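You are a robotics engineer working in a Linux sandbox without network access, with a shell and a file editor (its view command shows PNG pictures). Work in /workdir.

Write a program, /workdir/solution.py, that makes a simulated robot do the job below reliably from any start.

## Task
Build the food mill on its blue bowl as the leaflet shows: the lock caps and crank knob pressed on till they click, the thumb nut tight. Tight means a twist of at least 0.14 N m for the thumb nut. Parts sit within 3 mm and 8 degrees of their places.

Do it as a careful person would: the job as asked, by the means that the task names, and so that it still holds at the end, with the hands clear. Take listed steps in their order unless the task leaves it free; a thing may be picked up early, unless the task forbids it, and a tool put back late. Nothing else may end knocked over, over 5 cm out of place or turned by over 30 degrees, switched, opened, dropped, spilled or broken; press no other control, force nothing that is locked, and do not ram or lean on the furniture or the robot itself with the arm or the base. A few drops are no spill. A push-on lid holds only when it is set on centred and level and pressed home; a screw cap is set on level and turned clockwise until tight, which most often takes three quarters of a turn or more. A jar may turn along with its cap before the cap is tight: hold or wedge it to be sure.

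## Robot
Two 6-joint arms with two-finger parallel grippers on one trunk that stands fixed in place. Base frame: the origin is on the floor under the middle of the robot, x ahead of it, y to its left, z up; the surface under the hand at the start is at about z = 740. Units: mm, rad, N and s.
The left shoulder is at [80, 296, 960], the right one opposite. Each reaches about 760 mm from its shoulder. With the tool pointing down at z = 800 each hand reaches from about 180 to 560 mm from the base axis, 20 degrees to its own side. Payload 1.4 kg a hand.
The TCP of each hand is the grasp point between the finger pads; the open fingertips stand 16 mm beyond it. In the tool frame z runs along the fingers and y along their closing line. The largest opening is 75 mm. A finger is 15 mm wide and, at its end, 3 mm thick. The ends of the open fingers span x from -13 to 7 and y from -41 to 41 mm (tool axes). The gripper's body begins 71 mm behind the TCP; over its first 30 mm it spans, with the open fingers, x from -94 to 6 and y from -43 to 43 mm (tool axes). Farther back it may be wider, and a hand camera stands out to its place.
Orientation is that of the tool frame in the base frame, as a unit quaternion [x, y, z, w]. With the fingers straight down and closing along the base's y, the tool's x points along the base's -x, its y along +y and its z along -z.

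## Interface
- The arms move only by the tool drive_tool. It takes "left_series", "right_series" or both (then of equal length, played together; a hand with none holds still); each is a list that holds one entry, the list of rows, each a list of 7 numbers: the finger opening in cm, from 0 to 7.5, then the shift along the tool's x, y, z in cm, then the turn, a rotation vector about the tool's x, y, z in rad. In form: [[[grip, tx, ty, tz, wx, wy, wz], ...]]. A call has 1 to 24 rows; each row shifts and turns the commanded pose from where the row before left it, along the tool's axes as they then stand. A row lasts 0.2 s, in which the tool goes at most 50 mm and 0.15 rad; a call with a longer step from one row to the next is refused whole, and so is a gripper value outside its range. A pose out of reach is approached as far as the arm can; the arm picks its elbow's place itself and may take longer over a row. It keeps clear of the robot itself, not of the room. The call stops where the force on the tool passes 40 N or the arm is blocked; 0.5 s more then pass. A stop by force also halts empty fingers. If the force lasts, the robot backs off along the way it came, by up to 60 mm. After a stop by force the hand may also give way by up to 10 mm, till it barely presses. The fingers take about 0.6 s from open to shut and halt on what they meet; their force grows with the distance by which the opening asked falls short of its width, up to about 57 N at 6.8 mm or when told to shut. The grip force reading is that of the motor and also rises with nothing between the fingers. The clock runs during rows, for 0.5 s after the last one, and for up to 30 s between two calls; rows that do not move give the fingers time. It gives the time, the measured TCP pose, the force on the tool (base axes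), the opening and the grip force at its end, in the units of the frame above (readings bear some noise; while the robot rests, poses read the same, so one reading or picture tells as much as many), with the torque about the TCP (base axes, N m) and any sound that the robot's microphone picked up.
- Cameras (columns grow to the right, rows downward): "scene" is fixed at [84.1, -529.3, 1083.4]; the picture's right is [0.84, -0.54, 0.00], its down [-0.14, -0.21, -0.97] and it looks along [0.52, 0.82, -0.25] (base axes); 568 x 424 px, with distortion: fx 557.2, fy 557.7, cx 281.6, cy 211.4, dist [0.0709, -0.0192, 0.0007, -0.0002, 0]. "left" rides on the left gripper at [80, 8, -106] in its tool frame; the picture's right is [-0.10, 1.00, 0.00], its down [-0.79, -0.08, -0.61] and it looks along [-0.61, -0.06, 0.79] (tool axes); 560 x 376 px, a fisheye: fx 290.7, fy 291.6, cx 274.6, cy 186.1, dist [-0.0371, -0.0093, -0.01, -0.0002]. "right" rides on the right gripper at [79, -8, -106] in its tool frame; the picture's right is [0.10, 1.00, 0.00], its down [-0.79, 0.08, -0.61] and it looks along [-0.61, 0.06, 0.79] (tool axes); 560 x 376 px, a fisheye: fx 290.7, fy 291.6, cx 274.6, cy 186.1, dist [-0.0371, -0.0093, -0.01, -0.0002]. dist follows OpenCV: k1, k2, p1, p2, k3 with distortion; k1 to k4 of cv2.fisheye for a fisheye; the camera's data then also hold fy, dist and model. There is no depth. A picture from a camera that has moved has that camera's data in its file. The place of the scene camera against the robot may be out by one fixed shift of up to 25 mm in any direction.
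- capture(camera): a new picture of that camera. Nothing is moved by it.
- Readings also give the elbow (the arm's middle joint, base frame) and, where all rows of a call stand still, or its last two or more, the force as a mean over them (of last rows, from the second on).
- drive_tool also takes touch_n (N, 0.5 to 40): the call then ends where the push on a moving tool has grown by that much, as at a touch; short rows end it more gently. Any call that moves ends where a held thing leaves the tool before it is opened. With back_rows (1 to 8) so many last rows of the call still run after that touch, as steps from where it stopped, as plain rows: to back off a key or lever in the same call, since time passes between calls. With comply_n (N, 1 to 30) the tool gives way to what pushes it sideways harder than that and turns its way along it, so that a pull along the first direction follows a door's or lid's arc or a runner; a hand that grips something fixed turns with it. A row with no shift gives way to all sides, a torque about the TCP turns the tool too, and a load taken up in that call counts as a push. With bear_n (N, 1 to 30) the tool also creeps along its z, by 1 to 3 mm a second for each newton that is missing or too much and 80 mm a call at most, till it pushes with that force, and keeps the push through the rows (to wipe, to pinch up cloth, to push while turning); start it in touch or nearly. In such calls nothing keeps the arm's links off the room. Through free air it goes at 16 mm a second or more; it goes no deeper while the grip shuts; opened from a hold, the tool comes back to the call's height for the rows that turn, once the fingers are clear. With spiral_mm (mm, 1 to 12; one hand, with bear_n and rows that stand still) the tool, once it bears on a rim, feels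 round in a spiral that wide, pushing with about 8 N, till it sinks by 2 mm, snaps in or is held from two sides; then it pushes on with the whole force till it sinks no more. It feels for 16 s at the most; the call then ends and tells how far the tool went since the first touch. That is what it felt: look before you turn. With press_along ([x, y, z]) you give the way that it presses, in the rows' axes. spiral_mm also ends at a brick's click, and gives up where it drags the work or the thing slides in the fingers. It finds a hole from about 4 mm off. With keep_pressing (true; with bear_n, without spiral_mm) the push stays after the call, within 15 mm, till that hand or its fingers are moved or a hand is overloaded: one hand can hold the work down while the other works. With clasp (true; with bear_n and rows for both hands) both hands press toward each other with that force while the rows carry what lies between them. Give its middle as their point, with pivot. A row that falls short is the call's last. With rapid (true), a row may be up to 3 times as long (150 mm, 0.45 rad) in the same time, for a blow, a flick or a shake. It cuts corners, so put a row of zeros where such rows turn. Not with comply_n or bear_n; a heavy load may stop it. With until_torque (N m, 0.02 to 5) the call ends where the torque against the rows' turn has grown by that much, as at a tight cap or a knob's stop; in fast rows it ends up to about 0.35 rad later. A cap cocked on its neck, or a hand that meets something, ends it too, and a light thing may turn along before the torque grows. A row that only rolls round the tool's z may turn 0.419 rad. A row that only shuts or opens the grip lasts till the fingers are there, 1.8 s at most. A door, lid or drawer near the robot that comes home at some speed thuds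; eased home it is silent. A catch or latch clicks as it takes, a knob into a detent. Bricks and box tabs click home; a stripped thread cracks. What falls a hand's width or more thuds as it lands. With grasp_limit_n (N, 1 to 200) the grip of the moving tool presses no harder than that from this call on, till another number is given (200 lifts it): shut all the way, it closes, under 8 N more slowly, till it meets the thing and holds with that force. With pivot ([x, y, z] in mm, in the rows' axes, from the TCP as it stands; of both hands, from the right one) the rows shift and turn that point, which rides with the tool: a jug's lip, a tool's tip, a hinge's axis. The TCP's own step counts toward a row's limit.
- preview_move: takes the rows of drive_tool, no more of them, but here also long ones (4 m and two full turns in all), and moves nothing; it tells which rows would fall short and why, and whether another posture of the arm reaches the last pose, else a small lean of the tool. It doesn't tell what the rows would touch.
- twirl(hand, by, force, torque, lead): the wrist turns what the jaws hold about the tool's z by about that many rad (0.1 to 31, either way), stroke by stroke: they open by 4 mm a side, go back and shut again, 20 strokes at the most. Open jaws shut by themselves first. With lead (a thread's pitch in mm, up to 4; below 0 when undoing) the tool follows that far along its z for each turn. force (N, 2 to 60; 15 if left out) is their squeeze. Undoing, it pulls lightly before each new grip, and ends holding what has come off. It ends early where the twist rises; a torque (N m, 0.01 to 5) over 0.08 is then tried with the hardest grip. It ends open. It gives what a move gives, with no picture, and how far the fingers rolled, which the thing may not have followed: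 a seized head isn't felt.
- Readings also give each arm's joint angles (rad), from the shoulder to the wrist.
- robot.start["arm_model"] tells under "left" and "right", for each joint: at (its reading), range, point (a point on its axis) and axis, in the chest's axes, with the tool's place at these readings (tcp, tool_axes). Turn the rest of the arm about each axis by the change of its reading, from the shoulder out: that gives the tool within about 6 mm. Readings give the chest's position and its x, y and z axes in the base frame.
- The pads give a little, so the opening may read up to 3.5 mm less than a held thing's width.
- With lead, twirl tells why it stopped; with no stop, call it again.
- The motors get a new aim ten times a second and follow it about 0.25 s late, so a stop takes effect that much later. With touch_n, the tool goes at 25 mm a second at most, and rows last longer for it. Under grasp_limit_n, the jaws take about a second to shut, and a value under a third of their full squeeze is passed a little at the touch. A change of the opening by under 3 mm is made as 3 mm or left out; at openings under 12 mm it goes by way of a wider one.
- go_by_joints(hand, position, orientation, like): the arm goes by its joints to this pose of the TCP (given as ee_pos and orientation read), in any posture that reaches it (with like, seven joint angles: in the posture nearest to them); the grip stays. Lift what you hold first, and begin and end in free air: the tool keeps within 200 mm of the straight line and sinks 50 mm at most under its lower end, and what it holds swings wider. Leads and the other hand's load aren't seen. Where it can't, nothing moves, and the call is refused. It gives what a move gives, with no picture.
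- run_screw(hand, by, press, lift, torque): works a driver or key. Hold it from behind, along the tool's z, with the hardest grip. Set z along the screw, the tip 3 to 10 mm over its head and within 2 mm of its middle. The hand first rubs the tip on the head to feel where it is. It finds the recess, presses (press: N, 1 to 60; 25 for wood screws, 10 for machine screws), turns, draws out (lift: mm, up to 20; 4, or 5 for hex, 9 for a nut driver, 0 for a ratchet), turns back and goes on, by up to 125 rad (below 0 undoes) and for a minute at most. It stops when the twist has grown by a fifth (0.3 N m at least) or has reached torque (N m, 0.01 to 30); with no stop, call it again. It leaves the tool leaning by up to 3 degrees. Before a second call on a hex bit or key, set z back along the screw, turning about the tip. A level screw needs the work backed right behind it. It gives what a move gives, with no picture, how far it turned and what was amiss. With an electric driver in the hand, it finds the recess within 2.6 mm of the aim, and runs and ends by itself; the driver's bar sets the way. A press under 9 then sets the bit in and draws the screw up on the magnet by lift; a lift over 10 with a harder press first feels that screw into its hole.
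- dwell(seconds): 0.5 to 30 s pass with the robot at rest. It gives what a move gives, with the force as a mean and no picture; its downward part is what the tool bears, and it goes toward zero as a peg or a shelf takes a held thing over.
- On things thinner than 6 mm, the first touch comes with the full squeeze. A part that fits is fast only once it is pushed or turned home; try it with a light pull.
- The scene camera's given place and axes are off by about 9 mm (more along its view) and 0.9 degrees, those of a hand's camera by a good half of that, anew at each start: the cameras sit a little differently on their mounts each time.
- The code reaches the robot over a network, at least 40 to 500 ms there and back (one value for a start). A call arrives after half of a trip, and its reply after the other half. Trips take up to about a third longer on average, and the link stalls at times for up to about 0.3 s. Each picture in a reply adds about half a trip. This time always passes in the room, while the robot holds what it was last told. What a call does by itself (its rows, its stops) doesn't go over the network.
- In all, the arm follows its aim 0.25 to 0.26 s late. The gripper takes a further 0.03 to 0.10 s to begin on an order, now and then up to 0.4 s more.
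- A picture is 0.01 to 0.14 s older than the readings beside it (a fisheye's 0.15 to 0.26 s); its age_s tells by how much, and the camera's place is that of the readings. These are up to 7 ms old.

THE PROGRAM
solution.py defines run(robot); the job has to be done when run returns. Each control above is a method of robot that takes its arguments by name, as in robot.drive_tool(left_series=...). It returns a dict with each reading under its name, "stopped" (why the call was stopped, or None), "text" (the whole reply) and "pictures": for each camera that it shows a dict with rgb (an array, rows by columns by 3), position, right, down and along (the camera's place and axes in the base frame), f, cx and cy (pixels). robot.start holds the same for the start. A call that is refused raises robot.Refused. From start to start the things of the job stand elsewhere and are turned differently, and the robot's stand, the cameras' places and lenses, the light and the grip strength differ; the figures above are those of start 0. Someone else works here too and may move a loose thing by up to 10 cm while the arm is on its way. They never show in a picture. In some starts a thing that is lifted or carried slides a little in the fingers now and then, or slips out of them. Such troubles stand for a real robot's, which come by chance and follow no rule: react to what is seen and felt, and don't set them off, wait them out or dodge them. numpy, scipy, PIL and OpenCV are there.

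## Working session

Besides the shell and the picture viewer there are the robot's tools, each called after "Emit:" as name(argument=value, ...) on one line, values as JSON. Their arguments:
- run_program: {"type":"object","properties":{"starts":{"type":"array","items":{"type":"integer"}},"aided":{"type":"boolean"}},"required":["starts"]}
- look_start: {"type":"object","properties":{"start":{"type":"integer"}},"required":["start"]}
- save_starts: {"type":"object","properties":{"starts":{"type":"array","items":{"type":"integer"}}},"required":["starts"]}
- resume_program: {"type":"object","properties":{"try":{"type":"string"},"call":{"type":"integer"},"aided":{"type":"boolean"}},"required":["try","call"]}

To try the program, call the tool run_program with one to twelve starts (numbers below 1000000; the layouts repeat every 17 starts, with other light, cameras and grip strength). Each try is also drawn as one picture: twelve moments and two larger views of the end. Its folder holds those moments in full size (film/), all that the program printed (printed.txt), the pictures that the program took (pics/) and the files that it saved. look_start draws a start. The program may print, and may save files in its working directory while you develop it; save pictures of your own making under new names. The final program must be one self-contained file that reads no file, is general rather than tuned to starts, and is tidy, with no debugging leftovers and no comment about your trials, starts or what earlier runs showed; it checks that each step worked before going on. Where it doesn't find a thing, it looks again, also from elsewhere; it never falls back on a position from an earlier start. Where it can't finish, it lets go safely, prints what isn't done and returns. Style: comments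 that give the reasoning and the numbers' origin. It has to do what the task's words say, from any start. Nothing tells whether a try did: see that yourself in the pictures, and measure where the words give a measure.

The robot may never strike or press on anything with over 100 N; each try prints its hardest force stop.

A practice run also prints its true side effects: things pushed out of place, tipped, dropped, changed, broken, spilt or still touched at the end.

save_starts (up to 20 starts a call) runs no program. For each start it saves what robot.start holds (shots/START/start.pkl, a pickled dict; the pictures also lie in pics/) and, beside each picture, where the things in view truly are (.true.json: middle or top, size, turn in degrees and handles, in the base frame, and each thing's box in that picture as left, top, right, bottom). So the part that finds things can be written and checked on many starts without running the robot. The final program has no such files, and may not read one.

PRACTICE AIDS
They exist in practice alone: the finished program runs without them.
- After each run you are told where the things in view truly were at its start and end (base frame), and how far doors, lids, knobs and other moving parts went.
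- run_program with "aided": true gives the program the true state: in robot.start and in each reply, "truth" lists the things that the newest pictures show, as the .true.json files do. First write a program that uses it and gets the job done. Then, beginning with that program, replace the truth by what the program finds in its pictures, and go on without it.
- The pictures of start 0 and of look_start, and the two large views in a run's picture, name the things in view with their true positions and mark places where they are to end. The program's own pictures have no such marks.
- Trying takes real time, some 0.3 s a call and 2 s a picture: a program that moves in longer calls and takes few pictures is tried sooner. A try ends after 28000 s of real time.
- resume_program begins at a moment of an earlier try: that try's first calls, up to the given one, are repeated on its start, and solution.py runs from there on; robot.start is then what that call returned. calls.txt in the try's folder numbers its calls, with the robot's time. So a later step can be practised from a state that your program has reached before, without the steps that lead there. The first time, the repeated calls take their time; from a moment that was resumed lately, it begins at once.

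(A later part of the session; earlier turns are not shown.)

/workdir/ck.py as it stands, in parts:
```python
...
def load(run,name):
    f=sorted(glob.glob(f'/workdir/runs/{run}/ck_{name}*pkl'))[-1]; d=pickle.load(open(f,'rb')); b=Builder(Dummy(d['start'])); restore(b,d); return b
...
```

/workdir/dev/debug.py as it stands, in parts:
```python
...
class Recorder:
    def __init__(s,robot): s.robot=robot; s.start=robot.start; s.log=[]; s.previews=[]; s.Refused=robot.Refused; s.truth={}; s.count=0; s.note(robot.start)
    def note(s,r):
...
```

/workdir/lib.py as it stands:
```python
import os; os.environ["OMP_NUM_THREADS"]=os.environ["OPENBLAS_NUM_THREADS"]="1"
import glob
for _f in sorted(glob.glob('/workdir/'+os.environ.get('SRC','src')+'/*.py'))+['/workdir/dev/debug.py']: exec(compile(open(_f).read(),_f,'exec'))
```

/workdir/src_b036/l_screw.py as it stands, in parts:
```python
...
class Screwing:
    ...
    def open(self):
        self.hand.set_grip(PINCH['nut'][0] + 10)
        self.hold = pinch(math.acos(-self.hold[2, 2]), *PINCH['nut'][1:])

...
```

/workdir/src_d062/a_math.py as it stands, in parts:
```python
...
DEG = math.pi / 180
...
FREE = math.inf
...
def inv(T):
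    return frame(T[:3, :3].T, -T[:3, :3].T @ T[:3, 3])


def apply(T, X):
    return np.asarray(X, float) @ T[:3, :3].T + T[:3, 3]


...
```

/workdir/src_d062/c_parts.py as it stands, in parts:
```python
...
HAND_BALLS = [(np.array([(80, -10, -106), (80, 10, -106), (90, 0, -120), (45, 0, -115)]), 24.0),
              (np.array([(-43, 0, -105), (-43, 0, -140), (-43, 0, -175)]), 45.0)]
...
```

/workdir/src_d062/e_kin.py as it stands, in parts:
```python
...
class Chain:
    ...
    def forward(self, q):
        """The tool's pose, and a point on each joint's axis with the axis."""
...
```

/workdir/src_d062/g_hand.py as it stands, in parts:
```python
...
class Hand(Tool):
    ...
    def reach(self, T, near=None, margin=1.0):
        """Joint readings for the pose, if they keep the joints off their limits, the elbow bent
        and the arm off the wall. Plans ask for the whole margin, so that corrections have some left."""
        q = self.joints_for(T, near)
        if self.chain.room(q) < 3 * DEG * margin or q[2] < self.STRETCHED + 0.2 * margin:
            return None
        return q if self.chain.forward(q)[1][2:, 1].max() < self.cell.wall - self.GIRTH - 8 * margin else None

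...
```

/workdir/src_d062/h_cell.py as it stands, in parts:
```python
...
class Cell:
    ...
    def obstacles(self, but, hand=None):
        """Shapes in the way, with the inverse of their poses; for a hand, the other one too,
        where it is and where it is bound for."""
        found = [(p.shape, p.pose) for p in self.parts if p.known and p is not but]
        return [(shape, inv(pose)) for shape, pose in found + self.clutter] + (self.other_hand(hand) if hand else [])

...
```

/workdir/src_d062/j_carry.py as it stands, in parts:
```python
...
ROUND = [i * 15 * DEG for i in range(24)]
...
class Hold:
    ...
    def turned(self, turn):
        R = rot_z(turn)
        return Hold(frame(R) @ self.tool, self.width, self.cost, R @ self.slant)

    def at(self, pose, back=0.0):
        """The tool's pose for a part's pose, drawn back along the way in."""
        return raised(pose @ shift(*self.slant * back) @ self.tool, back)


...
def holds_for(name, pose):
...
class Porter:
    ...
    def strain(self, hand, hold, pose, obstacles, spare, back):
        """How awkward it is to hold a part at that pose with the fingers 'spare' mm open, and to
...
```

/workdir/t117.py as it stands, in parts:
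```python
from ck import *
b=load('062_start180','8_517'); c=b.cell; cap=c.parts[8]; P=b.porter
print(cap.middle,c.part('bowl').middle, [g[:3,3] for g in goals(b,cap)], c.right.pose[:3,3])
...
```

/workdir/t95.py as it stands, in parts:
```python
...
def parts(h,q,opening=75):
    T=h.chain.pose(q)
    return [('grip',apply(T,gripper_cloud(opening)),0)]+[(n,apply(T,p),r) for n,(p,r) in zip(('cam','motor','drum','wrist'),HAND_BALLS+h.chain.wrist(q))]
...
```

View /workdir/v/a.png

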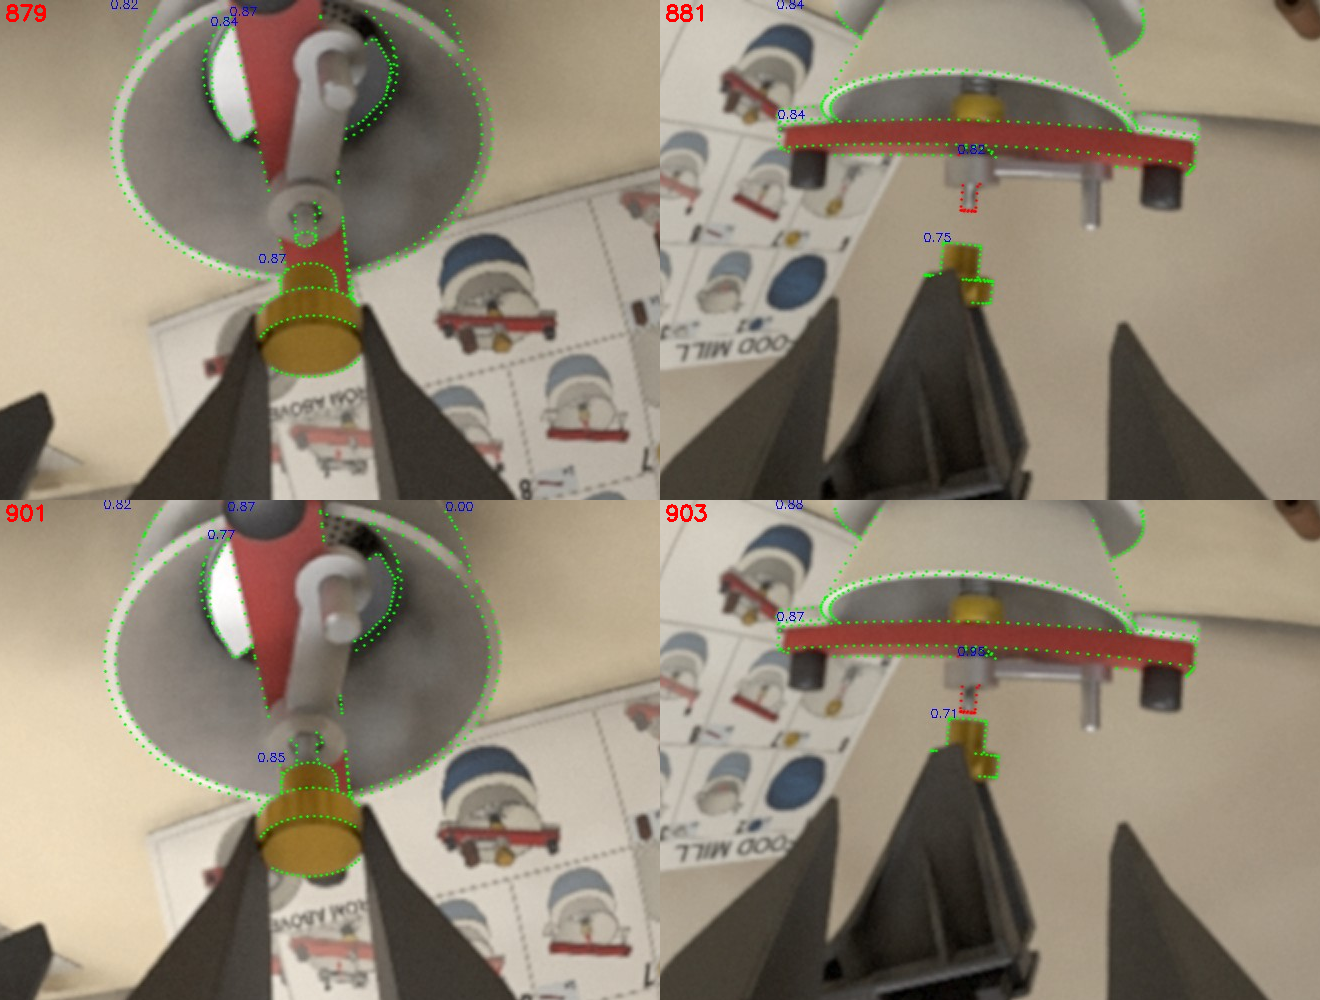

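```bash
cd /workdir && cat > t118.py <<'E'
from ck import *
import collections
L=pickle.load(open('runs/062_start180/log.pkl','rb'))
print(collections.Counter(re.sub(r'[-\d.]+','#',t)[:230] for t in L['previews'][-300:]).most_common(6))
b=load('062_start180','8_517'); c=b.cell; cap=c.parts[8]; P=b.porter
print(c.left.chain.foot,c.right.chain.foot,c.front)
for h in c.hands:
  others=c.obstacles(cap,h)
  for hold in holds_for('cap',cap.pose):
    row=[]
    for turn in ROUND:
        o=hold.turned(turn); T=o.at(cap.pose); s=P.strain(h,o,cap.pose,others+[(cap.shape,inv(cap.pose))],20,45)
        if s<FREE:
            X=apply(T,np.vstack([b[0] for b in HAND_BALLS])); W=h.chain.forward(h.reach(T))[1][3:]
            row.append('hd%.0f s%.0f x%.0f/%.0f'%(math.atan2(T[1,2],T[0,2])/DEG,s,X[:,0].min(),W[:,0].min()))
    if row: print(h.side,'%.0f'%(math.acos(-hold.tool[2,2])/DEG),row)
E
timeout 250 python t118.py
```

```text
[("left hand would fall short: row #, #, # (row #: the arm would meet the robot's body; short by # mm and # rad; no clear posture reaches the last pose from here; it does with the tool turned by [#, #, #] rad about the base axes)", 145), ('every row is in reach', 109), ("left hand would fall short: row #, #, # (row #: the arm would meet the robot's body; short by # mm and # rad; another posture of the arm reaches the last pose)", 45), ('right hand would fall short: row #, # (row #: the arm would meet the other arm; short by # mm and # rad; another posture of the arm reaches the last pose)', 1)]
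[ 60.  300.  919.1] [  60.  -300.   919.1] 230.0
left 45 ['hd-1 s6 x149/191', 'hd14 s5 x153/201', 'hd29 s5 x168/218']
left 50 ['hd-1 s6 x147/177', 'hd14 s7 x151/189', 'hd29 s7 x167/208', 'hd-31 s6 x170/179', 'hd-16 s6 x153/174']
right 45 ['hd-1 s7 x149/200', 'hd14 s4 x153/197', 'hd29 s3 x168/200']
right 50 ['hd-1 s6 x147/187', 'hd14 s6 x151/183', 'hd29 s5 x167/188', 'hd44 s5 x191/199', 'hd59 s7 x223/217', 'hd-31 s8 x170/218', 'hd-16 s7 x153/199']
```

```bash
cd /workdir; ls; wc -l src/*.py; cat mk.sh; df -h . | tail -1
```

```text
ba.pkl
bak
cases.pkl
ck.py
col.pkl
count.txt
crop.py
dev
dumpfits.py
e1.py
e10.py
e2.py
e3.py
e4.py
e5.py
e6.py
e7.py
e8.py
e9.py
ed.py
elb.pkl
fing.pkl
fric.pkl
lag.py
lg.py
lib.py
low.txt
m1.txt
m2.txt
mk.sh
mock.py
mock2.py
ov.py
pics
resume.txt
rows.pkl
rp.py
runs
s0.txt
s1.txt
shapefit.py
shots
show.sh
solution.py
src
src_b036
src_b037
src_b038
src_b040
src_b041
src_b043
src_b048
src_c049
src_d057
src_d060
src_d061
src_d062
src_pre061
start0
t1.py
t10.py
t100.py
t101.py
t102.py
t103.py
t104.py
t105.py
t106.py
t107.py
t108.py
t109.py
t11.py
t110.py
t111.py
t112.py
t113.py
t114.py
t115.py
t116.py
t117.py
t118.py
t12.py
t13.py
t14.py
t15.py
t16.py
t17.py
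t18.py
t19.py
t2.py
t20.py
t21.py
t22.py
t23.py
t24.py
t25.py
t26.py
t27.py
t28.py
t29.py
t3.py
t30.py
t31.py
t32.py
t33.py
t34.py
t35.py
t36.py
t37.py
t38.py
t39.py
t4.py
t40.py
t41.py
t42.py
t43.py
t44.py
t45.py
t46.py
t47.py
t48.py
t49.py
t5.py
t50.py
t51.py
t52.py
t53.py
t54.py
t55.py
t56.py
t57.py
t58.py
t59.py
t6.py
t60.py
t61.py
t62.py
t63.py
t64.py
t65.py
t66.py
t67.py
t68.py
t69.py
t7.py
t70.py
t71.py
t72.py
t73.py
t74.py
t75.py
t76.py
t77.py
t78.py
t79.py
t8.py
t80.py
t81.py
t82.py
t83.py
t84.py
t85.py
t86.py
t87.py
t88.py
t89.py
t9.py
t90.py
t91.py
t92.py
t93.py
t94.py
t95.py
t96.py
t97.py
t98.py
t99.py
tab.py
tr.py
tw0.pkl
tw1.pkl
v
   132 src/a_math.py
   172 src/b_solids.py
   151 src/c_parts.py
   188 src/d_sight.py
   101 src/e_kin.py
   209 src/f_belief.py
   221 src/g_hand.py
   282 src/h_cell.py
   412 src/i_find.py
   394 src/j_carry.py
   384 src/k_build.py
   154 src/l_screw.py
  2800 total
#!/bin/bash
# development build: library + debug helpers + an experiment
cat /workdir/src/*.py /workdir/dev/debug.py /workdir/dev/debug2.py /workdir/dev/$1.py > /workdir/solution.py && python -c "import ast;ast.parse(open('/workdir/solution.py').read())"
/dev/vda        252G   36G   46G  45% /
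```

```bash
cd /workdir; cat src/k_build.py
```

```text
# ----------------------------------------------------------------------------------------------
# Building the mill, in the leaflet's order.
# ----------------------------------------------------------------------------------------------

# For each part: what carries it, the height of its foot over that one's, how far above that
# seat it first meets the mill, and how high over the seat it is brought in.
SEATS = {'hopper': ('bowl', 44, 10, 45), 'disc': ('hopper', 3, 10, 90), 'rotor': ('disc', 3, 26, 85),
         'spring': ('rotor', 34, 65, 85), 'collar': ('rotor', 54, 45, 65), 'bridge': ('hopper', 71, 34, 55),
         'cap': ('hopper', 81, 11, 35), 'crank': ('rotor', 77.5, 21, 45), 'nut': ('rotor', 95.5, 4, 35),
         'knob': ('crank', 6, 19.5, 40)}
CLICKING = ('cap', 'knob')          # they stand 2 mm proud until they click, at 8 to 19 N
HEX = 60 * DEG                      # the crank sits on a hexagon of the shaft
ATTEMPTS = 6                        # for each part


class Builder:
    def __init__(self, robot):
        self.cell = Cell(robot)
        self.finder = Finder(self.cell)
        self.porter = Porter(self.cell, self.finder)
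        self.belief, self.hand = self.cell.belief, self.cell.left
        self.done = [self.cell.part('bowl')]
        self.shaken = False         # whether a setback may have moved the mill

    def carrier(self, part):
        return self.cell.part(SEATS[part.name][0])

    def goal(self, part):
        return self.carrier(part).pose @ part.seat

    def seats(self, part):
        """The poses that the part may take, in the frame of what carries it."""
        carrier, height = self.carrier(part).pose, SEATS[part.name][1]
        ahead = self.hand.heading_to(carrier[:3, 3]) - yaw_of(carrier)
        if part.name == 'hopper':
            # With the ears toward the left arm, the fingers later close across the bridge.
            return [frame(rot_z(ahead + a * DEG), height * UP) for a in (0, 15, -15)]
        if part.name == 'cap':
            # The far post first: the camera hangs low over the near one meanwhile.
            first = [p.seat[0, 3] for p in self.done if p.name == 'cap']
            return [shift(-first[0] if first else math.copysign(POST_X, math.cos(ahead)), 0, height)]
        if part.name == 'crank':
            return [frame(rot_z(k * HEX), height * UP) for k in range(6)]
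        return [shift(PIN_X * (part.name == 'knob'), 0, height)]

    # ---- keeping track of the mill

    def disturb(self, mm):
        """Admits that a touch may have shifted the mill, and moved what is loose in it."""
        steady = self.cell.part('bridge') in self.done
        play = {'bowl': ((1, 1, 0), 0), 'hopper': ((0.1, 0.1, 0), (0, 0, 1)), 'disc': ((0.4, 0.4, 0), 0),
                'rotor': (0, (0, 0, 3)) if steady else ((0.5, 0.5, 0), (0.4, 0.4, 3)), 'crank': (0, (0, 0, 3))}
        for part in self.done:
            if part.name in play:
                self.belief.loosen(part, mm * spreads(*play[part.name]))

    def expect_mill(self, *views):
        if not any(fit.good for view in views for part, fit in view.fits.items() if part in self.done):
            raise Setback('the mill is not where it was seen')

    def views_of_mill(self, height, distance):
        """Pictures of the mill from above, from one side after the other."""
        self.cell.park(self.cell.right)
        for pitch, aside in ((5, 0), (25, 25), (20, -25), (20, 50), (20, -50)):
            self.cell.go_see(self.hand, apply(self.cell.part('bowl').pose, height * UP), distance, pitch * DEG, aside * DEG)
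            yield self.cell.look(self.hand)

    def find_mill(self):
        """Makes sure where the mill stands and which way its ears point: a knock changes both."""
        cell = self.cell
        bowl, hopper, bridge = map(cell.part, ('bowl', 'hopper', 'bridge'))
        if hopper not in self.done:
            return self.porter.locate(bowl)
        views = []
        for view in self.views_of_mill(100, 300):
            views.append(view)
            before = self.belief.snapshot()
            for mm in (2, 8, 25):
                self.belief.loosen(bowl, spreads((mm, mm, 0), 0))
                if cell.measure(view, [hopper], 0.5)[hopper].good:
                    break
                self.belief.restore(before)
            if len(views) > 1 and self.finder.find_turn(bridge if bridge in self.done else hopper, views, hopper, math.pi):
                return
        raise Setback('the mill can\'t be made out')

    def find_crank(self):
        """Looks from above how the crank and the rotor stand; gives the angle between their hexagons."""
        rotor, crank = self.cell.part('rotor'), self.cell.part('crank')
        self.disturb(0.7)
        seat = frame(rot_z(round(yaw_of(crank.local) / HEX) * HEX), SEATS['crank'][1] * UP)
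        self.belief.put(crank, rotor, rotor.pose @ seat, spreads(0.5, (1, 1.5, 4)))
        # Once the knob is on, it hides much of the crank, and is itself the plainer mark;
        # the crank's own edges then make the turn exact.
        mark = next((part for part in self.cell.parts if part.parent is crank), crank)
        views = []
        for view in self.views_of_mill(110, 220):
            views.append(view)
            if len(views) > 2 and self.finder.find_turn(mark, views, rotor):
                break
        else:
            raise Setback('the crank is not seen on the mill')
        if mark is not crank:
            for view in views:
                self.cell.measure(view, [crank])
        # The rotor's blades lie deep in the hopper and show faintly, so their fit is begun
        # from several turns within the hexagon's play.
        before, tries = self.belief.snapshot(), []
        for turn in np.arange(-12, 13, 6) * DEG:
            self.belief.spin(rotor, turn)
            self.belief.spin(crank, -turn)
            tries.append((sum(self.cell.measure(view, [rotor])[rotor].match for view in views), self.belief.snapshot()))
            self.belief.restore(before)
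        self.belief.restore(max(tries, key=lambda each: each[0])[1])
        return wrap(yaw_of(crank.local), HEX)

    # ---- putting a part on

    def bring(self, part):
        """Brings the part over its seat, with the other camera watching."""
        cell, porter, hand, carrier = self.cell, self.porter, self.hand, self.carrier(part)
        meets, rise = SEATS[part.name][2:]
        planned_on = carrier.pose       # the pictures taken meanwhile shift this estimate
        hold, goal = porter.approach(part, [planned_on @ seat for seat in self.seats(part)], rise)
        part.seat = inv(planned_on) @ goal
        porter.pick(hand, part, hold, 35 if part.parent is None else rise)
        cell.travel(hand, porter.tool_for(hand, raised(self.goal(part), rise)))
        self.disturb(0.5)
        self.expect_mill(porter.check_load(hand, [carrier]))
        hand.bound_for = [porter.tool_for(hand, raised(self.goal(part), z)) for z in (0, rise / 2)]
        cell.go_see(cell.right, apply(self.goal(part), max(meets, rise - 30) * UP), 270 if part.name == 'hopper' else 230, 62 * DEG)
        hand.bound_for = []
        cell.look(cell.right, [carrier, part])

    def look_twice(self, part):
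        """Each camera is unsure along its own line of sight; the two cross at about 60 degrees."""
        carrier, bridge = self.carrier(part), self.cell.part('bridge')
        view = self.porter.check_load(self.hand, [carrier])
        # A touch on a post turns the hopper, which only the bridge seen from above shows.
        if part.name == 'cap' and bridge in view.fits and not view.fits[bridge].good:
            self.finder.find_turn(bridge, [view], carrier, math.pi)
        self.expect_mill(view, self.cell.look(self.cell.right, [carrier, part]))

    def insert(self, part):
        """Lowers the part until it rests on its seat. The bores have about 0.5 mm of play; where
        one catches, the hand feels for it, and failing that lifts the part and measures again."""
        porter, hand = self.porter, self.hand
        level = SEATS[part.name][2] + 3
        # The soft arm tells a height to about 2 mm.
        seated = 6.5 if part.name in CLICKING else 2.5 if part.name == 'nut' else 4.5
        for tries in range(6):
            # Far out, the arm overshoots such a move by up to 11 mm.
            hand.line(porter.tool_for(hand, raised(self.goal(part), level + 7)), 6)
            for looks in range(4):
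                self.look_twice(part)
                goal = self.goal(part)
                if looks and norm((part.pose - goal)[:2, 3]) < 0.45:
                    break
                porter.hover(hand, raised(goal, level), 0.4)
            height = porter.lower(hand, goal)
            if height > seated and (tries or part.name not in ('hopper', 'disc', 'bridge')):
                height = porter.feel(hand, goal)
                self.disturb(1.0)
                # A post gives way by 4 mm at most, and a cap beside it is 12 mm off.
                if part.name == 'cap' and norm((part.pose - goal)[:2, 3]) > 7:
                    raise Setback('the cap has slid down beside its post')
                if height < seated:
                    porter.hover(hand, raised(goal, max(height, 1.0)), 1.0)
            if height < -5 and not self.cell.clicked:
                raise Setback(f'the {part.name} has passed beside its seat')
            if height < seated or self.cell.clicked:
                return
            level, hand.aim = height + 3, hand.state.q
            self.disturb(0.5)
        raise Setback(f'the {part.name} catches {height:.0f} mm over its seat')

    def press(self, part, T, point, most):
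        """From the tool's pose T, pushes harder and harder with a point of the tool, until the part
        clicks or bears 'most'. The push leans toward the bowl's foot, so that it can't tip the mill."""
        hand = self.hand
        inward = (self.cell.part('bowl').pose - self.goal(part))[:3, 3] * (1, 1, 0)
        direction = unit(unit(inward) * (norm(inward) - 42) / 125 - UP)
        q = hand.straight(T)[-1]
        for asked in range(12, 61, 6):      # about 0.6 of it arrives
            if self.cell.clicked or hand.force[2] > most:
                break
            hand.drive([hand.pushing(q, asked * direction, point)], 3)
            if hand.halted:
                return
        # T may lie a little high, and going back there would pull a clicked part off again.
        hand.drive([hand.state.q if self.cell.clicked else q], 2)

    def press_top(self, part):
        """Presses with the shut fingertips. Unlike a held part, a free one can't jam askew."""
        cell, hand = self.cell, self.hand
        cell.park(cell.right)
        hold = self.porter.plan(hand, part, [part.pose], 45)[1]
        if hold is None:
            raise Setback(f'there is no way to reach the {part.name}')
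        R, corner = hold.at(part.pose)[:3, :3], np.array([FINGER_FRONT - 1.5, 0, 16])

        def touching(height):
            return frame(R, apply(part.pose, (part.shape.height + height) * UP) - R @ corner)

        cell.travel(hand, touching(30), 60)
        for height in (17, 13):
            if not cell.look(hand, [part]).fits[part].good:
                raise Setback(f'the {part.name} is not seen on the mill')
            hand.line(touching(height), 6)
        # The fingers shut well above the part: if they slip over its edge, that sounds like its click.
        hand.set_grip(0, grasp_limit_n=15)
        hand.line(touching(6), 3)
        hand.settle(touching(4), corner, 1.0)
        self.press(part, touching(0), corner, 29)
        hand.lift(40)
        if not cell.clicked:
            raise Setback(f'the {part.name} does not click')

    def check_seat(self, part):
        """Looks whether the part sits. Sideways its bore holds it; its height and lean may be amiss."""
        cell, carrier = self.cell, self.carrier(part)
        if cell.dropped:
            raise Setback(f'the {part.name} was heard to fall')
        # A free crank droops by about 8 degrees until the nut is on.
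        droop = 5 if part.name == 'crank' else 0
        # The spring's outline also fits one coil, or 7 mm, higher or lower.
        highest = 8 if part.name == 'spring' else 4.5 if part.name in ('crank', *CLICKING) else 2.5
        self.disturb(0.7)
        self.belief.loosen(part, spreads(1.5, (1.5, 1.5 + droop, 1.5)))
        self.belief.assume(carrier, part, part.seat, spreads((0.6, 0.6, FREE), FREE))
        seen, height, lean = False, FREE, FREE
        for hand, pitch in ((cell.left, None), (cell.right, None), (cell.left, 5), (cell.left, 30)):
            if pitch is not None:
                if seen and abs(height) < highest and lean < 5 + 2 * droop:
                    break
                self.belief.loosen(part, spreads((0, 0, 2), (2, 2, 0)))
                cell.go_see(hand, part.middle, 200, pitch * DEG)
            seen |= cell.look(hand, [carrier, part]).fits[part].good
            off = inv(part.seat) @ part.local
            height, lean = off[2, 3], tilt_of(off) / DEG
        if not seen:
            raise Setback(f'the {part.name} is not seen on the mill')
        if abs(height) > highest or lean > 5 + 2 * droop:
            # Nothing can sit too low: then it is the bare seat that has passed for the part.
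            part.astray = height < -highest
            raise Setback(f'the {part.name} sits {height:.1f} mm high and leans by {lean:.0f} degrees')
        self.belief.assume(carrier, part, part.seat, spreads((0.5, 0.5, 0.3), (0.3, FREE if droop else 0.3, FREE)))

    def present_crank(self):
        """The knob comes with the hand nearly level, whose camera would meet the mill if the
        crank's pin stood on the far side. So the shaft is turned on by its nut."""
        crank = self.cell.part('crank')
        for _ in range(3):
            off = wrap(yaw_of(crank.pose) - self.hand.heading_to(crank.pose[:3, 3]) - math.pi)
            if abs(off) < 85 * DEG:
                return
            Screwing(self, self.cell.part('nut')).turn_on((off - 45 * DEG) % (2 * math.pi))
            self.find_crank()

    def centre_crank(self, knob):
        """The hexagon has 12 degrees of play to either side, and the nut drags the crank to the
        end of it. So the crank is pushed back to the middle by its knob. The fingers stay loose:
        a load along the knob would cock the crank, and the shaft would turn along."""
        porter, hand, rotor = self.porter, self.hand, self.cell.part('rotor')
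        for _ in range(4):
            askew = self.find_crank()
            if abs(askew) < 3.5 * DEG:
                return
            way, obstacles = unit(cross(UP, knob.middle - rotor.middle)), self.cell.obstacles(knob)
            holds = [hold.turned(turn) for hold in holds_for('knob', knob.pose) for turn in ROUND]
            squares = [abs(hold.at(knob.pose)[:3, 1] @ way) for hold in holds]
            costs = [hold.cost + 4 / square + porter.strain(hand, hold, knob.pose, obstacles, 20, 45) if square > 0.5 else FREE
                     for hold, square in zip(holds, squares)]
            if min(costs) == FREE:
                raise Setback('there is no way to hold the knob')
            best = np.argmin(costs)
            porter.close_on(hand, knob, holds[best], 15)
            hand.set_grip(hand.state.opening + 4)
            # The finger first crosses a gap of about 2 mm.
            hand.line(turning(rotor.middle, -askew - math.copysign(2 / PIN_X / squares[best], askew)) @ hand.pose, 1)
            hand.set_grip(hand.state.opening + 10)
            hand.lift(45)
        raise Setback(f'the crank stays {askew / DEG:.0f} degrees askew on the shaft')

    def stays(self, part):
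        """Whether an earlier attempt has left the part on so far that pulling it off might lift the mill."""
        if part.parent is not self.carrier(part) or part.name not in ('nut', *CLICKING):
            return False
        if part.astray or not self.cell.clicked:
            aside = 6 if part.name == 'cap' else 0.5        # a cap may stand on the bridge beside its post
            self.belief.loosen(part, spreads((aside, aside, 2), 0))
            self.porter.locate(part)
        if part.parent is None:
            self.cell.clicked = False
            return False
        off = (part.local - part.seat)[:3, 3]
        return self.cell.clicked or part.name == 'nut' or off[2] < 4.5 and norm(off[:2]) < 6

    def mount(self, part):
        """Puts the part on, going on from wherever an earlier attempt has left it."""
        if self.shaken or part.name in ('hopper', 'bridge'):
            self.find_mill()
        if part.name == 'knob' or part.name == 'nut' and self.shaken:
            self.find_crank()
        part.astray |= self.shaken and (part.parent is None or self.cell.dropped)
        self.shaken = self.cell.dropped = False
        if not self.stays(part):
            if part.name == 'knob':
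                self.present_crank()
            self.bring(part)
            self.insert(part)
            if part.name in CLICKING:
                self.press(part, self.porter.tool_for(self.hand, self.goal(part)), PADS[:3, 3], 20)
            if part.name != 'nut':
                self.porter.let_go(self.hand, self.carrier(part), 16 if part.name == 'hopper' else 10,
                                   (70 if part.name == 'disc' else 45) * UP)
        if part.name == 'nut':
            return Screwing(self, part).run()
        self.check_seat(part)
        if part.name in CLICKING and not self.cell.clicked:
            self.press_top(part)
        if part.name == 'knob':
            self.centre_crank(part)

    # ---- setbacks

    def withdraw(self, hand, blind):
        """Takes off any push, lifts the hand clear, and puts back on the table what it holds."""
        hand.bound_for = []
        hand.drive([hand.state.q], 1)
        part = hand.load
        if part is not None and (hand.emptied() or self.cell.clicked):
            hand.load = None
            if part.seat is not None and norm((part.pose - self.goal(part))[:2, 3]) < 6:
                self.belief.put(part, self.carrier(part), self.goal(part), spreads(2, 3))
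            else:
                self.finder.lay(part, landed(part.name, part.pose), 20, 20)
        if hand.load is None:
            hand.set_grip(min(hand.state.opening + 12, 75))
        # What is held may still be on the shaft, 65 mm down it at most.
        hand.lift(np.clip(1010 - hand.pose[2, 3], 0, 90))
        if hand.load is not None:
            self.porter.put_back(hand, blind)

    def recover(self):
        """Frees both hands; gives whether they are empty."""
        self.shaken = True
        for hand in self.cell.hands:
            for tries in range(4):
                try:
                    self.withdraw(hand, blind=tries > 0)
                    break
                except Setback as setback:
                    print(f'While clearing the {hand.side} hand: {setback}.')
        return all(hand.load is None for hand in self.cell.hands)

    def persist(self, step, *arguments):
        """Tries a step until it works; gives whether it did."""
        for _ in range(ATTEMPTS):
            try:
                step(*arguments)
                return True
            except Setback as setback:
                print(f'Setback: {setback}.')
                if not self.recover():
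                    break
        return False

    def clear_hands(self):
        for hand in self.cell.hands:
            self.cell.park(hand)

    def build(self):
        if self.persist(self.finder.survey):
            for part in self.cell.parts[1:]:
                self.cell.clicked = False
                if not self.persist(self.mount, part):
                    break
                self.done.append(part)
        self.persist(self.clear_hands)
        missing = [part.name for part in self.cell.parts if part not in self.done]
        print('Not put on: ' + ', '.join(missing) + '.' if missing else 'The food mill is built.')
```

```bash
cd /workdir; cat src/j_carry.py
```

```text
# ----------------------------------------------------------------------------------------------
# Taking a part up and putting it down.
# ----------------------------------------------------------------------------------------------

ROUND = [i * 15 * DEG for i in range(24)]
# The turns about its axis that leave a part the same for the fingers.
TURNS = {'hopper': [0, math.pi], 'bridge': [0, math.pi], 'crank': [0]}
# Width between the fingers, height of the fingertips over the foot, and top of the gripped wall.
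PINCH = {'disc': (11, 11, 28), 'rotor': (11, 52, 77), 'spring': (15, 7, 20), 'collar': (22, 2, 10),
         'bridge': (22, 2, 10), 'cap': (16.5, 5, 16.5), 'crank': (22.5, 2, 10), 'nut': (26.5, 11, 21.5),
         'knob': (22, 14, 31.5)}
# Fallen over, a part is gripped across its axis at this height, or by its faces, so far apart.
WAIST = {'rotor': 72, 'spring': 11, 'collar': 5.5, 'cap': 9.5, 'nut': 17.5, 'knob': 18.8}
FACES = {'collar': 10, 'bridge': 10, 'crank': 10, 'cap': 16.4, 'knob': 31.3}
PADS = shift(z=10)                  # the middle of a pinch, in the tool's frame
HARDEST = 200                       # as a limit of the grip's force, this lifts it
AWKWARD = 22                        # beyond this strain, a part is first moved to a better place


class Hold:
    """A way to hold a part: the tool's pose in the part's frame."""

    def __init__(self, tool, width, cost, slant=np.zeros(3)):
        self.tool, self.width, self.cost = tool, width, cost
        self.slant = slant          # sideways part of the way in, for each mm of its height

    def turned(self, turn):
        R = rot_z(turn)
        return Hold(frame(R) @ self.tool, self.width, self.cost, R @ self.slant)

    def at(self, pose, back=0.0):
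        """The tool's pose for a part's pose, drawn back along the way in."""
        return raised(pose @ shift(*self.slant * back) @ self.tool, back)


def pinch(pitch, tips, top):
    """The tool's pose for gripping an upright wall on the z axis. The fingers' lowest corner is
    at the height 'tips', and the middle of the pads meets the middle of the wall they cover."""
    R = aimed(0, pitch)
    z = tips - min((R @ (x, 0, 16))[2] for x in (FINGER_FRONT, FINGER_SECTIONS[0][1]))
    covered = min(top - tips, 24)
    pad = R @ (-0.15 * covered, 0, 16 - covered / 2)
    return frame(R, (-pad[0], 0, z))


def fallen_holds(name, pose):
    """Gripped across its axis with the tool leaned back, a part stands up as the tool leans forward."""
    rest, grips = resting(name, *attitude(pose)), []
    if name in WAIST:
        x, y, z = apply(rest, WAIST[name] * UP)
        tips = max(3, z - 8)
        grips += [(frame(rot_z(a), (x, y, 0)), tips, 2 * z - tips, PINCH[name][0], 0) for a in (0, math.pi)]
    if name in FACES and abs(pose[2, 2]) < 0.2:
        x, y, z = apply(rest, FACES[name] / 2 * UP)
        grips += [(frame(rot_z(a * DEG), (x, y, 0)), z - 2, 2 * z, FACES[name], 3) for a in (90, -90)]
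    return [Hold(inv(rest) @ at @ pinch(pitch * DEG, tips, top), width, extra + cost)
            for at, tips, top, width, extra in grips
            for pitch, cost in ((-30, 0), (-22, 1), (-14, 2), (0, 3), (12, 2), (22, 1), (33, 2), (39, 2.5), (45, 3))]


def blade_holds(pose):
    """Where a fallen rotor's shaft is out of reach, it is first moved by the flat of its upper blade."""
    vertical = pose[2, :3]
    up = unit(vertical * (1, 1, 0))
    point = np.array([25, 12, 0]) * np.sign(up @ (25, 12, 0)) + 0.5 * UP
    return [Hold(frame(np.column_stack([cross(across, up), across, up]), point) @ pinch(pitch * DEG, -6, 10), 2, AWKWARD,
                 up / (up @ vertical) - vertical)
            for across in (UP, -UP) for pitch in (22, 0, 35, 45)]


def ready(name, pose):
    """Whether a part can go to the mill from this pose. Only the knob has room there for a level hand."""
    return name == 'knob' or not fallen(pose)


def righted(name, pose):
    """The tilted pose at which a fallen part is let go, to drop onto its foot. At table height the tool
    leans through 75 degrees at most; the rotor tips back from up to 53, the flat parts from up to 63."""
    return landed(name, pose, (38 if name == 'rotor' else 15 if name in WAIST else 48) * DEG)


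def holds_for(name, pose):
    if fallen(pose):
        return fallen_holds(name, pose) + (blade_holds(pose) if name == 'rotor' else [])
    # Leaned by 22 degrees, a finger is symmetric about the vertical and needs the least room.
    pitches = [(p * DEG, abs(p - 22) / 8) for p in (22, 28, 14, 34, 40, 45, 50, 0)]
    if name == 'hopper':
        # By the wall, which leans out by 21 degrees and is 57 mm from the axis 14 mm under the rim.
        found = []
        for bearing, side, (pitch, cost) in itertools.product(range(45, 136, 15), (1, -1), pitches[:4]):
            wall = frame(rot_z((bearing - 90 * side) * DEG)) @ frame(rot_x(-side * 21 * DEG), (0, side * 55.7, 55))
            found.append(Hold(wall @ pinch(pitch, -12, 14), 3.5, cost + abs(bearing - 90) / 45,
                              wall[:3, 2] / wall[2, 2] - UP))
        return found
    width, tips, top = PINCH[name]
    bearings = (0, 20, -20, 180, 160, 200) if name == 'crank' else (0,)
    found = [Hold(frame(rot_z(b * DEG)) @ pinch(pitch, tips, top), width, cost + abs(wrap(b, 180)) / 20)
             for pitch, cost in pitches for b in bearings]
    if name == 'crank':
        # Where there is no room at its hub, it is first moved by its pin.
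        found += [Hold(frame(rot_z(b), (PIN_X, 0, 0)) @ pinch(pitch, 11, 26), 8, AWKWARD + cost)
                  for pitch, cost in pitches[:5] for b in ROUND[::2]]
    return found


class Porter:
    """Plans holds and carries them out."""

    def __init__(self, cell, finder):
        self.cell, self.belief, self.finder = cell, cell.belief, finder
        self.shunned = []           # tool poses that proved hard to get to or to grasp at

    # ---- planning

    def strain(self, hand, hold, pose, obstacles, spare, back):
        """How awkward it is to hold a part at that pose with the fingers 'spare' mm open, and to
        come or go by 'back' mm; endless if it can't be done."""
        T = hold.at(pose)
        q = hand.reach(T)
        if q is None:
            return FREE
        room = min(hand.chain.room(q), hand.chain.room(hand.reach(hold.at(pose, back), q)))
        if room < 0:
            return FREE
        wrist = hand.chain.wrist(q)

        def gap_at(*backs):
            return min(self.cell.clearance(hold.at(pose, b), wrist, hold.width + spare, obstacles, enough=12, passing=False)
                       for b in backs)

        gap, sunk = gap_at(0, 12, 30), max(0, TABLE - apply(T, gripper_cloud(hold.width))[:, 2].min())
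        if gap < 1.5 or sunk > 4:
            return FREE
        overhung = 2.5 * max(0, 6 - gap_at(55, 80))        # as by the hopper's ears
        failures = sum(norm(twist_of(inv(S) @ T) / spreads(12, 12)) < 1 for S in self.shunned)
        # Within 120 mm of each other, one wrist meets the other hand's camera.
        crowding = max(0, 250 - norm((T - self.cell.other(hand).pose)[:2, 3])) / 4
        return (0.5 * (12 - gap) + 0.4 * max(0, 12 - room / DEG) + 5 * max(0, 1 - q[2])
                + abs(q[5]) + abs(q[4] - math.pi / 2) + 6 * failures + crowding + sunk + overhung)

    def options(self, hand, hold, name, poses, obstacles, spare, back):
        """Over the poses and the part's turns, easiest first: (strain, turned hold, pose)."""
        found = []
        for pose, turn in itertools.product(poses, [0] if slanted(poses[0]) else TURNS.get(name, ROUND)):
            option = hold.turned(turn)
            T = option.at(pose)
            aside = abs(wrap(yaw_of(T @ frame(rot_z(math.pi / 2))) - math.pi / 2 - hand.heading_to(T[:3, 3])))
            found.append((aside, option, pose))
        weighed = []
        for aside, option, pose in sorted(found, key=lambda f: f[0]):
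            if aside < min([110 * DEG] + [w[0] + 0.5 for w in weighed]):
                # At the mill, a hand that comes from aside spoils the other camera's view.
                cost = max(0, aside / DEG - 40) / 2 * (pose[2, 3] > TABLE + 20)
                weighed.append((cost + self.strain(hand, option, pose, obstacles, spare, back), option, pose))
        return sorted((w for w in weighed if w[0] < FREE), key=lambda w: w[0])

    def plan(self, hand, part, goals, rise, start=None):
        """The easiest way from the part's pose, or from a supposed one, to one of the goals:
        (cost, hold at the start, the part's pose at the goal for that same hold)."""
        pose = part.pose if start is None else start
        others = self.cell.obstacles(part, hand)
        best = FREE, None, None
        for hold in sorted(holds_for(part.name, pose), key=lambda h: h.cost):
            takings = hold.cost < best[0] and self.options(
                hand, hold, part.name, [pose], others + [(part.shape, inv(pose))], 20, 45)
            givings = takings and self.options(hand, hold, part.name, goals, others, 8, rise)
            if givings and hold.cost + takings[0][0] + givings[0][0] < best[0]:
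                ends = [self.first_allowed(hand, options) if start is None else options[0] for options in (takings, givings)]
                (there, taken, _), (here, given, goal) = ends
                if hold.cost + there + here < best[0]:
                    best = hold.cost + there + here, taken, given.at(goal) @ inv(taken.tool)
        return best

    def first_allowed(self, hand, options):
        """Only the robot knows exactly where its own body and other arm are in the way. Corrections
        need about 8 mm more."""
        allowed = (option for option in options if hand.clear_of_robot([option[1].at(option[2], b) for b in (45, 0)], 8))
        return next(allowed, (FREE, None, None))

    def free_poses(self, part, rest):
        """For each place that both arms reach, the best first: the poses in which the part can
        rest there with room for the fingers."""
        others = self.cell.obstacles(part)

        def room(X):
            return min(shape.clearance(apply(into, X), 90) for shape, into in others)

        spots = []
        for x, y in itertools.product(range(300, 601, 20), range(-140, 241, 20)):
            gap = room(np.array([(x, y, TABLE + z) for z in (3, 15, 30, 60)], float))
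            if gap > 20 and x > self.cell.front + 25:
                spots.append((math.hypot(x - 390, y - 70) / 30 + max(0, 45 + min(part.shape.spread, 45) - gap) / 4, x, y))
        for _, x, y in sorted(spots):
            poses = [frame(rot_z(a), (x, y, TABLE)) @ rest for a in (ROUND[::2] if part.name in TURNS or slanted(rest) else [0])]
            clouds = [apply(pose, part.shape.cloud) for pose in poses]
            poses = [pose for pose, X in zip(poses, clouds) if self.cell.on_table(X, 15).all() and room(X) > 12]
            if poses:
                yield poses

    # ---- holding

    def close_on(self, hand, part, hold, force):
        cell = self.cell
        self.shunned.append(hold.at(part.pose))
        span = min(hold.width + 24, 75)
        hand.set_grip(max(span, 45))
        cell.travel(hand, hold.at(part.pose, 45))
        for back in (14, 1):
            if not surely_there(part, cell.look(hand, [part]).fits[part]):
                raise Setback(f'the {part.name} is not where it was seen')
            hand.grip = span
            hand.line(hold.at(part.pose, back), step=6 + back)
        hand.settle(hold.at(part.pose), (0, 0, 12), within=1.0)
        hand.set_grip(0, grasp_limit_n=force)
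        # The pads give, so the opening reads up to 3.5 mm short of the width.
        if not max(hold.width - 4.5, 0.3 * hold.width) < hand.state.opening < hold.width + 2.5:
            raise Setback(f'the fingers closed to {hand.state.opening} mm on the {part.name}')
        self.shunned.pop()

    def grasp(self, hand, part, hold):
        self.close_on(hand, part, hold, HARDEST)
        part.last_rest = part.pose if part.parent is None else None
        self.belief.attach(part, hand)
        hand.load, hand.hold, hand.held_width = part, hold, hand.state.opening
        # The pads centre the part and square it up; along them it stays where it was.
        self.belief.loosen(part, spreads((0.4, 2, 0.4), (3, 1, 3)), hand.pose @ PADS)
        self.belief.assume(hand, part, inv(hold.tool), spreads((FREE, 0.3, FREE), (1, FREE, 1)), hold.tool @ PADS)
        self.admit_swivel(hand, 6)

    def admit_swivel(self, hand, degrees):
        """Gripped by its round hub or pin, the crank may turn about it."""
        if hand.load.name == 'crank':
            self.belief.loosen(hand.load, spreads(0, (0, 0, degrees)), frame(hand.load.pose[:3, :3], (hand.pose @ PADS)[:3, 3]))

    def pick(self, hand, part, hold, lift=35):
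        self.grasp(hand, part, hold)
        hand.line(raised(hand.pose, lift))
        self.check_load(hand)

    def check_load(self, hand, things=()):
        """Measures how the part lies in the fingers by now, and the things too."""
        part = hand.load
        if hand.emptied():
            raise Setback(f'the {part.name} has slipped out of the fingers')
        self.belief.loosen(part, spreads((0.7, 0.05, 0.7), (0.2, 2, 0.2)), hand.pose @ PADS)
        before = self.belief.snapshot()
        view = self.cell.look(hand, [*things, part])
        # A part that is mostly hidden, deep in the hopper, tells nothing either way.
        if view.fits[part].match < 0.6 and view.fits[part].seen > 0.25:
            first = self.belief.snapshot()
            self.belief.restore(before)
            self.belief.loosen(part, spreads((4, 0.2, 4), (0.5, 10, 0.5)), hand.pose @ PADS)
            self.admit_swivel(hand, 8)
            wider = self.cell.measure(view, [*things, part])[part]
            # By its freedom alone the wider fit gains up to 0.12.
            if not wider.good or wider.match < view.fits[part].match + (0.15 if view.fits[part].good else 0.05):
                self.belief.restore(first)
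                if not view.fits[part].good:
                    raise Setback(f'the {part.name} can\'t be made out in the fingers')
        return view

    def tool_for(self, hand, pose):
        """The tool's pose that gives the held part this pose."""
        return pose @ inv(hand.load.local)

    def hover(self, hand, pose, within):
        """Brings the held part's foot there. From below it rises first: it may hang beside a post."""
        miss = (pose - hand.load.pose)[:3, 3]
        if miss[2] > 2 and norm(miss[:2]) > 3:
            hand.line(raised(hand.pose, miss[2] + 3), 4)
        T = self.tool_for(hand, pose)
        hand.line(T, 4)
        hand.settle(T, hand.load.local[:3, 3], within)

    def lower(self, hand, pose):
        """Lowers the held part toward the pose until it bears on something, and gives how high
        over the pose that is. In free air friction changes the force read by up to 3 N."""
        def height():
            return hand.load.pose[2, 3] - pose[2, 3]

        free, planned, level = hand.force[2], hand.straight(self.tool_for(hand, raised(pose, height())))[-1], height()
        while level > -9 and hand.force[2] < free + 4:
            level -= 3
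            q = hand.straight(self.tool_for(hand, raised(pose, level)))[-1]
            hand.drive([hand.aim + q - planned + 0.6 * (planned - hand.state.q)], 2)
            planned = q
            if hand.halted or hand.emptied():
                raise Setback(f'lowering the {hand.load.name} was stopped: {hand.halted}')
        return height() + hand.SAG * (hand.force[2] - free)

    def feel(self, hand, pose):
        """Feels for the hole in a spiral, and gives the height over the pose afterwards. The
        spiral is wide, because the loose shaft leans along by up to 3 mm before anything slides."""
        hand.drive([], 2, bear_n=5, spiral_mm=6, press_along=(-hand.pose[2, :3]).tolist())
        hand.aim = hand.state.q
        return hand.load.pose[2, 3] - pose[2, 3] + 5 * hand.SAG

    def let_go(self, hand, parent, spare, away):
        part = hand.load
        hand.aim = hand.state.q
        self.belief.attach(part, parent)
        hand.load = None
        hand.set_grip(hand.state.opening + spare)
        hand.line(shift(*away) @ hand.pose)

    def set_down(self, hand, pose, blind=False):
        """Blind, it allows for a part that has slid down as far as it can: 30 mm, for the rotor."""
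        part = hand.load
        self.shunned.append(self.tool_for(hand, pose))
        self.cell.travel(hand, self.tool_for(hand, raised(pose, 60 if blind else 30)))
        self.shunned.pop()
        if not blind:
            self.check_load(hand)
        self.hover(hand, raised(pose, 36 if blind else 6), 1.5)
        self.lower(hand, pose)
        # A part that is let go tilted may lean on a finger, which is then drawn out lengthwise.
        rest = landed(part.name, pose)
        part.astray = tilt_of(pose) > tilt_of(rest) + 5 * DEG
        out = -hand.pose[:3, 2] if part.astray else UP + pose[:3, :3] @ hand.hold.slant
        self.let_go(hand, None, 10 if part.astray else 14, 40 * out)
        self.finder.lay(part, rest, 3, 5)

    def put_back(self, hand, blind):
        """Puts the held part where it was taken from, or, if that was the mill, on a free place.
        Blind, the part is taken to lie in the fingers as it was grasped."""
        part, hold = hand.load, hand.hold
        self.cell.park(self.cell.other(hand))
        if blind:
            self.belief.put(part, hand, hand.pose @ inv(hold.tool), spreads(3, 5))
        else:
            self.check_load(hand)
        if part.last_rest is not None:
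            return self.set_down(hand, part.last_rest, blind)
        for poses in self.free_poses(part, resting(part.name)):
            for _, given, pose in self.options(hand, hold, part.name, poses, self.cell.obstacles(part), 14, 45):
                return self.set_down(hand, given.at(pose) @ inv(hold.tool), blind)
        raise Setback(f'there is no place to put the {part.name} down')

    # ---- fetching

    def locate(self, part):
        """Makes sure where a part is just now, and which way up."""
        there = part.known and not part.astray and self.finder.confirm(self.cell.hand_for(part.middle), part)
        if not there:
            self.finder.search(part)
        if part.name in ('cap', 'knob') and (fallen(part.pose) or not there):
            self.finder.orient(part)

    def approach(self, part, goals, rise):
        """Gets the part to where the left hand can take it to one of the goals; gives the hold
        and that goal. One that has landed upside down needs three moves at most."""
        cell = self.cell
        for moves in range(4):
            self.locate(part)
            cell.park(cell.right)
            cost, hold, goal = self.plan(cell.left, part, goals, rise) if ready(part.name, part.pose) else (FREE, None, None)
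            if cost < AWKWARD or part.parent is not None or moves == 3 or not self.bring_near(part, goals, rise):
                break
        if hold is None:
            raise Setback(f'there is no way to hold the {part.name}')
        return hold, goal

    def onward(self, part, pose, goals, rise):
        """How awkward the next move would be with the part at that pose: to the goals, or onto its foot."""
        if ready(part.name, pose):
            return self.plan(self.cell.left, part, goals, rise, pose)[0]
        goals = [turning(apply(pose, part.shape.middle), a) @ righted(part.name, pose) for a in ROUND[::2]]
        return min(self.plan(hand, part, goals, 35, pose)[0] for hand in self.cell.hands)

    def bring_near(self, part, goals, rise):
        """Moves the part to where the left hand can go on with it; gives whether there was a way.
        If it can, it stands a fallen part up on the way, or lays one that is upside down on its side."""
        cell = self.cell
        cell.park(cell.left)
        tilt, roll = attitude(part.pose)
        if tilt > 120 * DEG:
            tilts = [105 * DEG]
        else:
            tilts = [tilt] if ready(part.name, part.pose) else [tilt_of(righted(part.name, part.pose)), tilt]
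        for tilt in tilts:
            plans = [(FREE, None, None, None)]
            for poses in itertools.islice(self.free_poses(part, resting(part.name, tilt, roll)), 12):
                poses = [p for p in poses if self.onward(part, landed(part.name, p), goals, rise) < AWKWARD - 3]
                plans += [(*self.plan(hand, part, poses, 35), hand) for hand in cell.hands if poses]
                if min(plan[0] for plan in plans) < AWKWARD / 2:
                    break
            _, hold, pose, hand = min(plans, key=lambda plan: plan[0])
            if hold is not None:
                self.pick(hand, part, hold)
                self.set_down(hand, pose)
                return True
        return False
```

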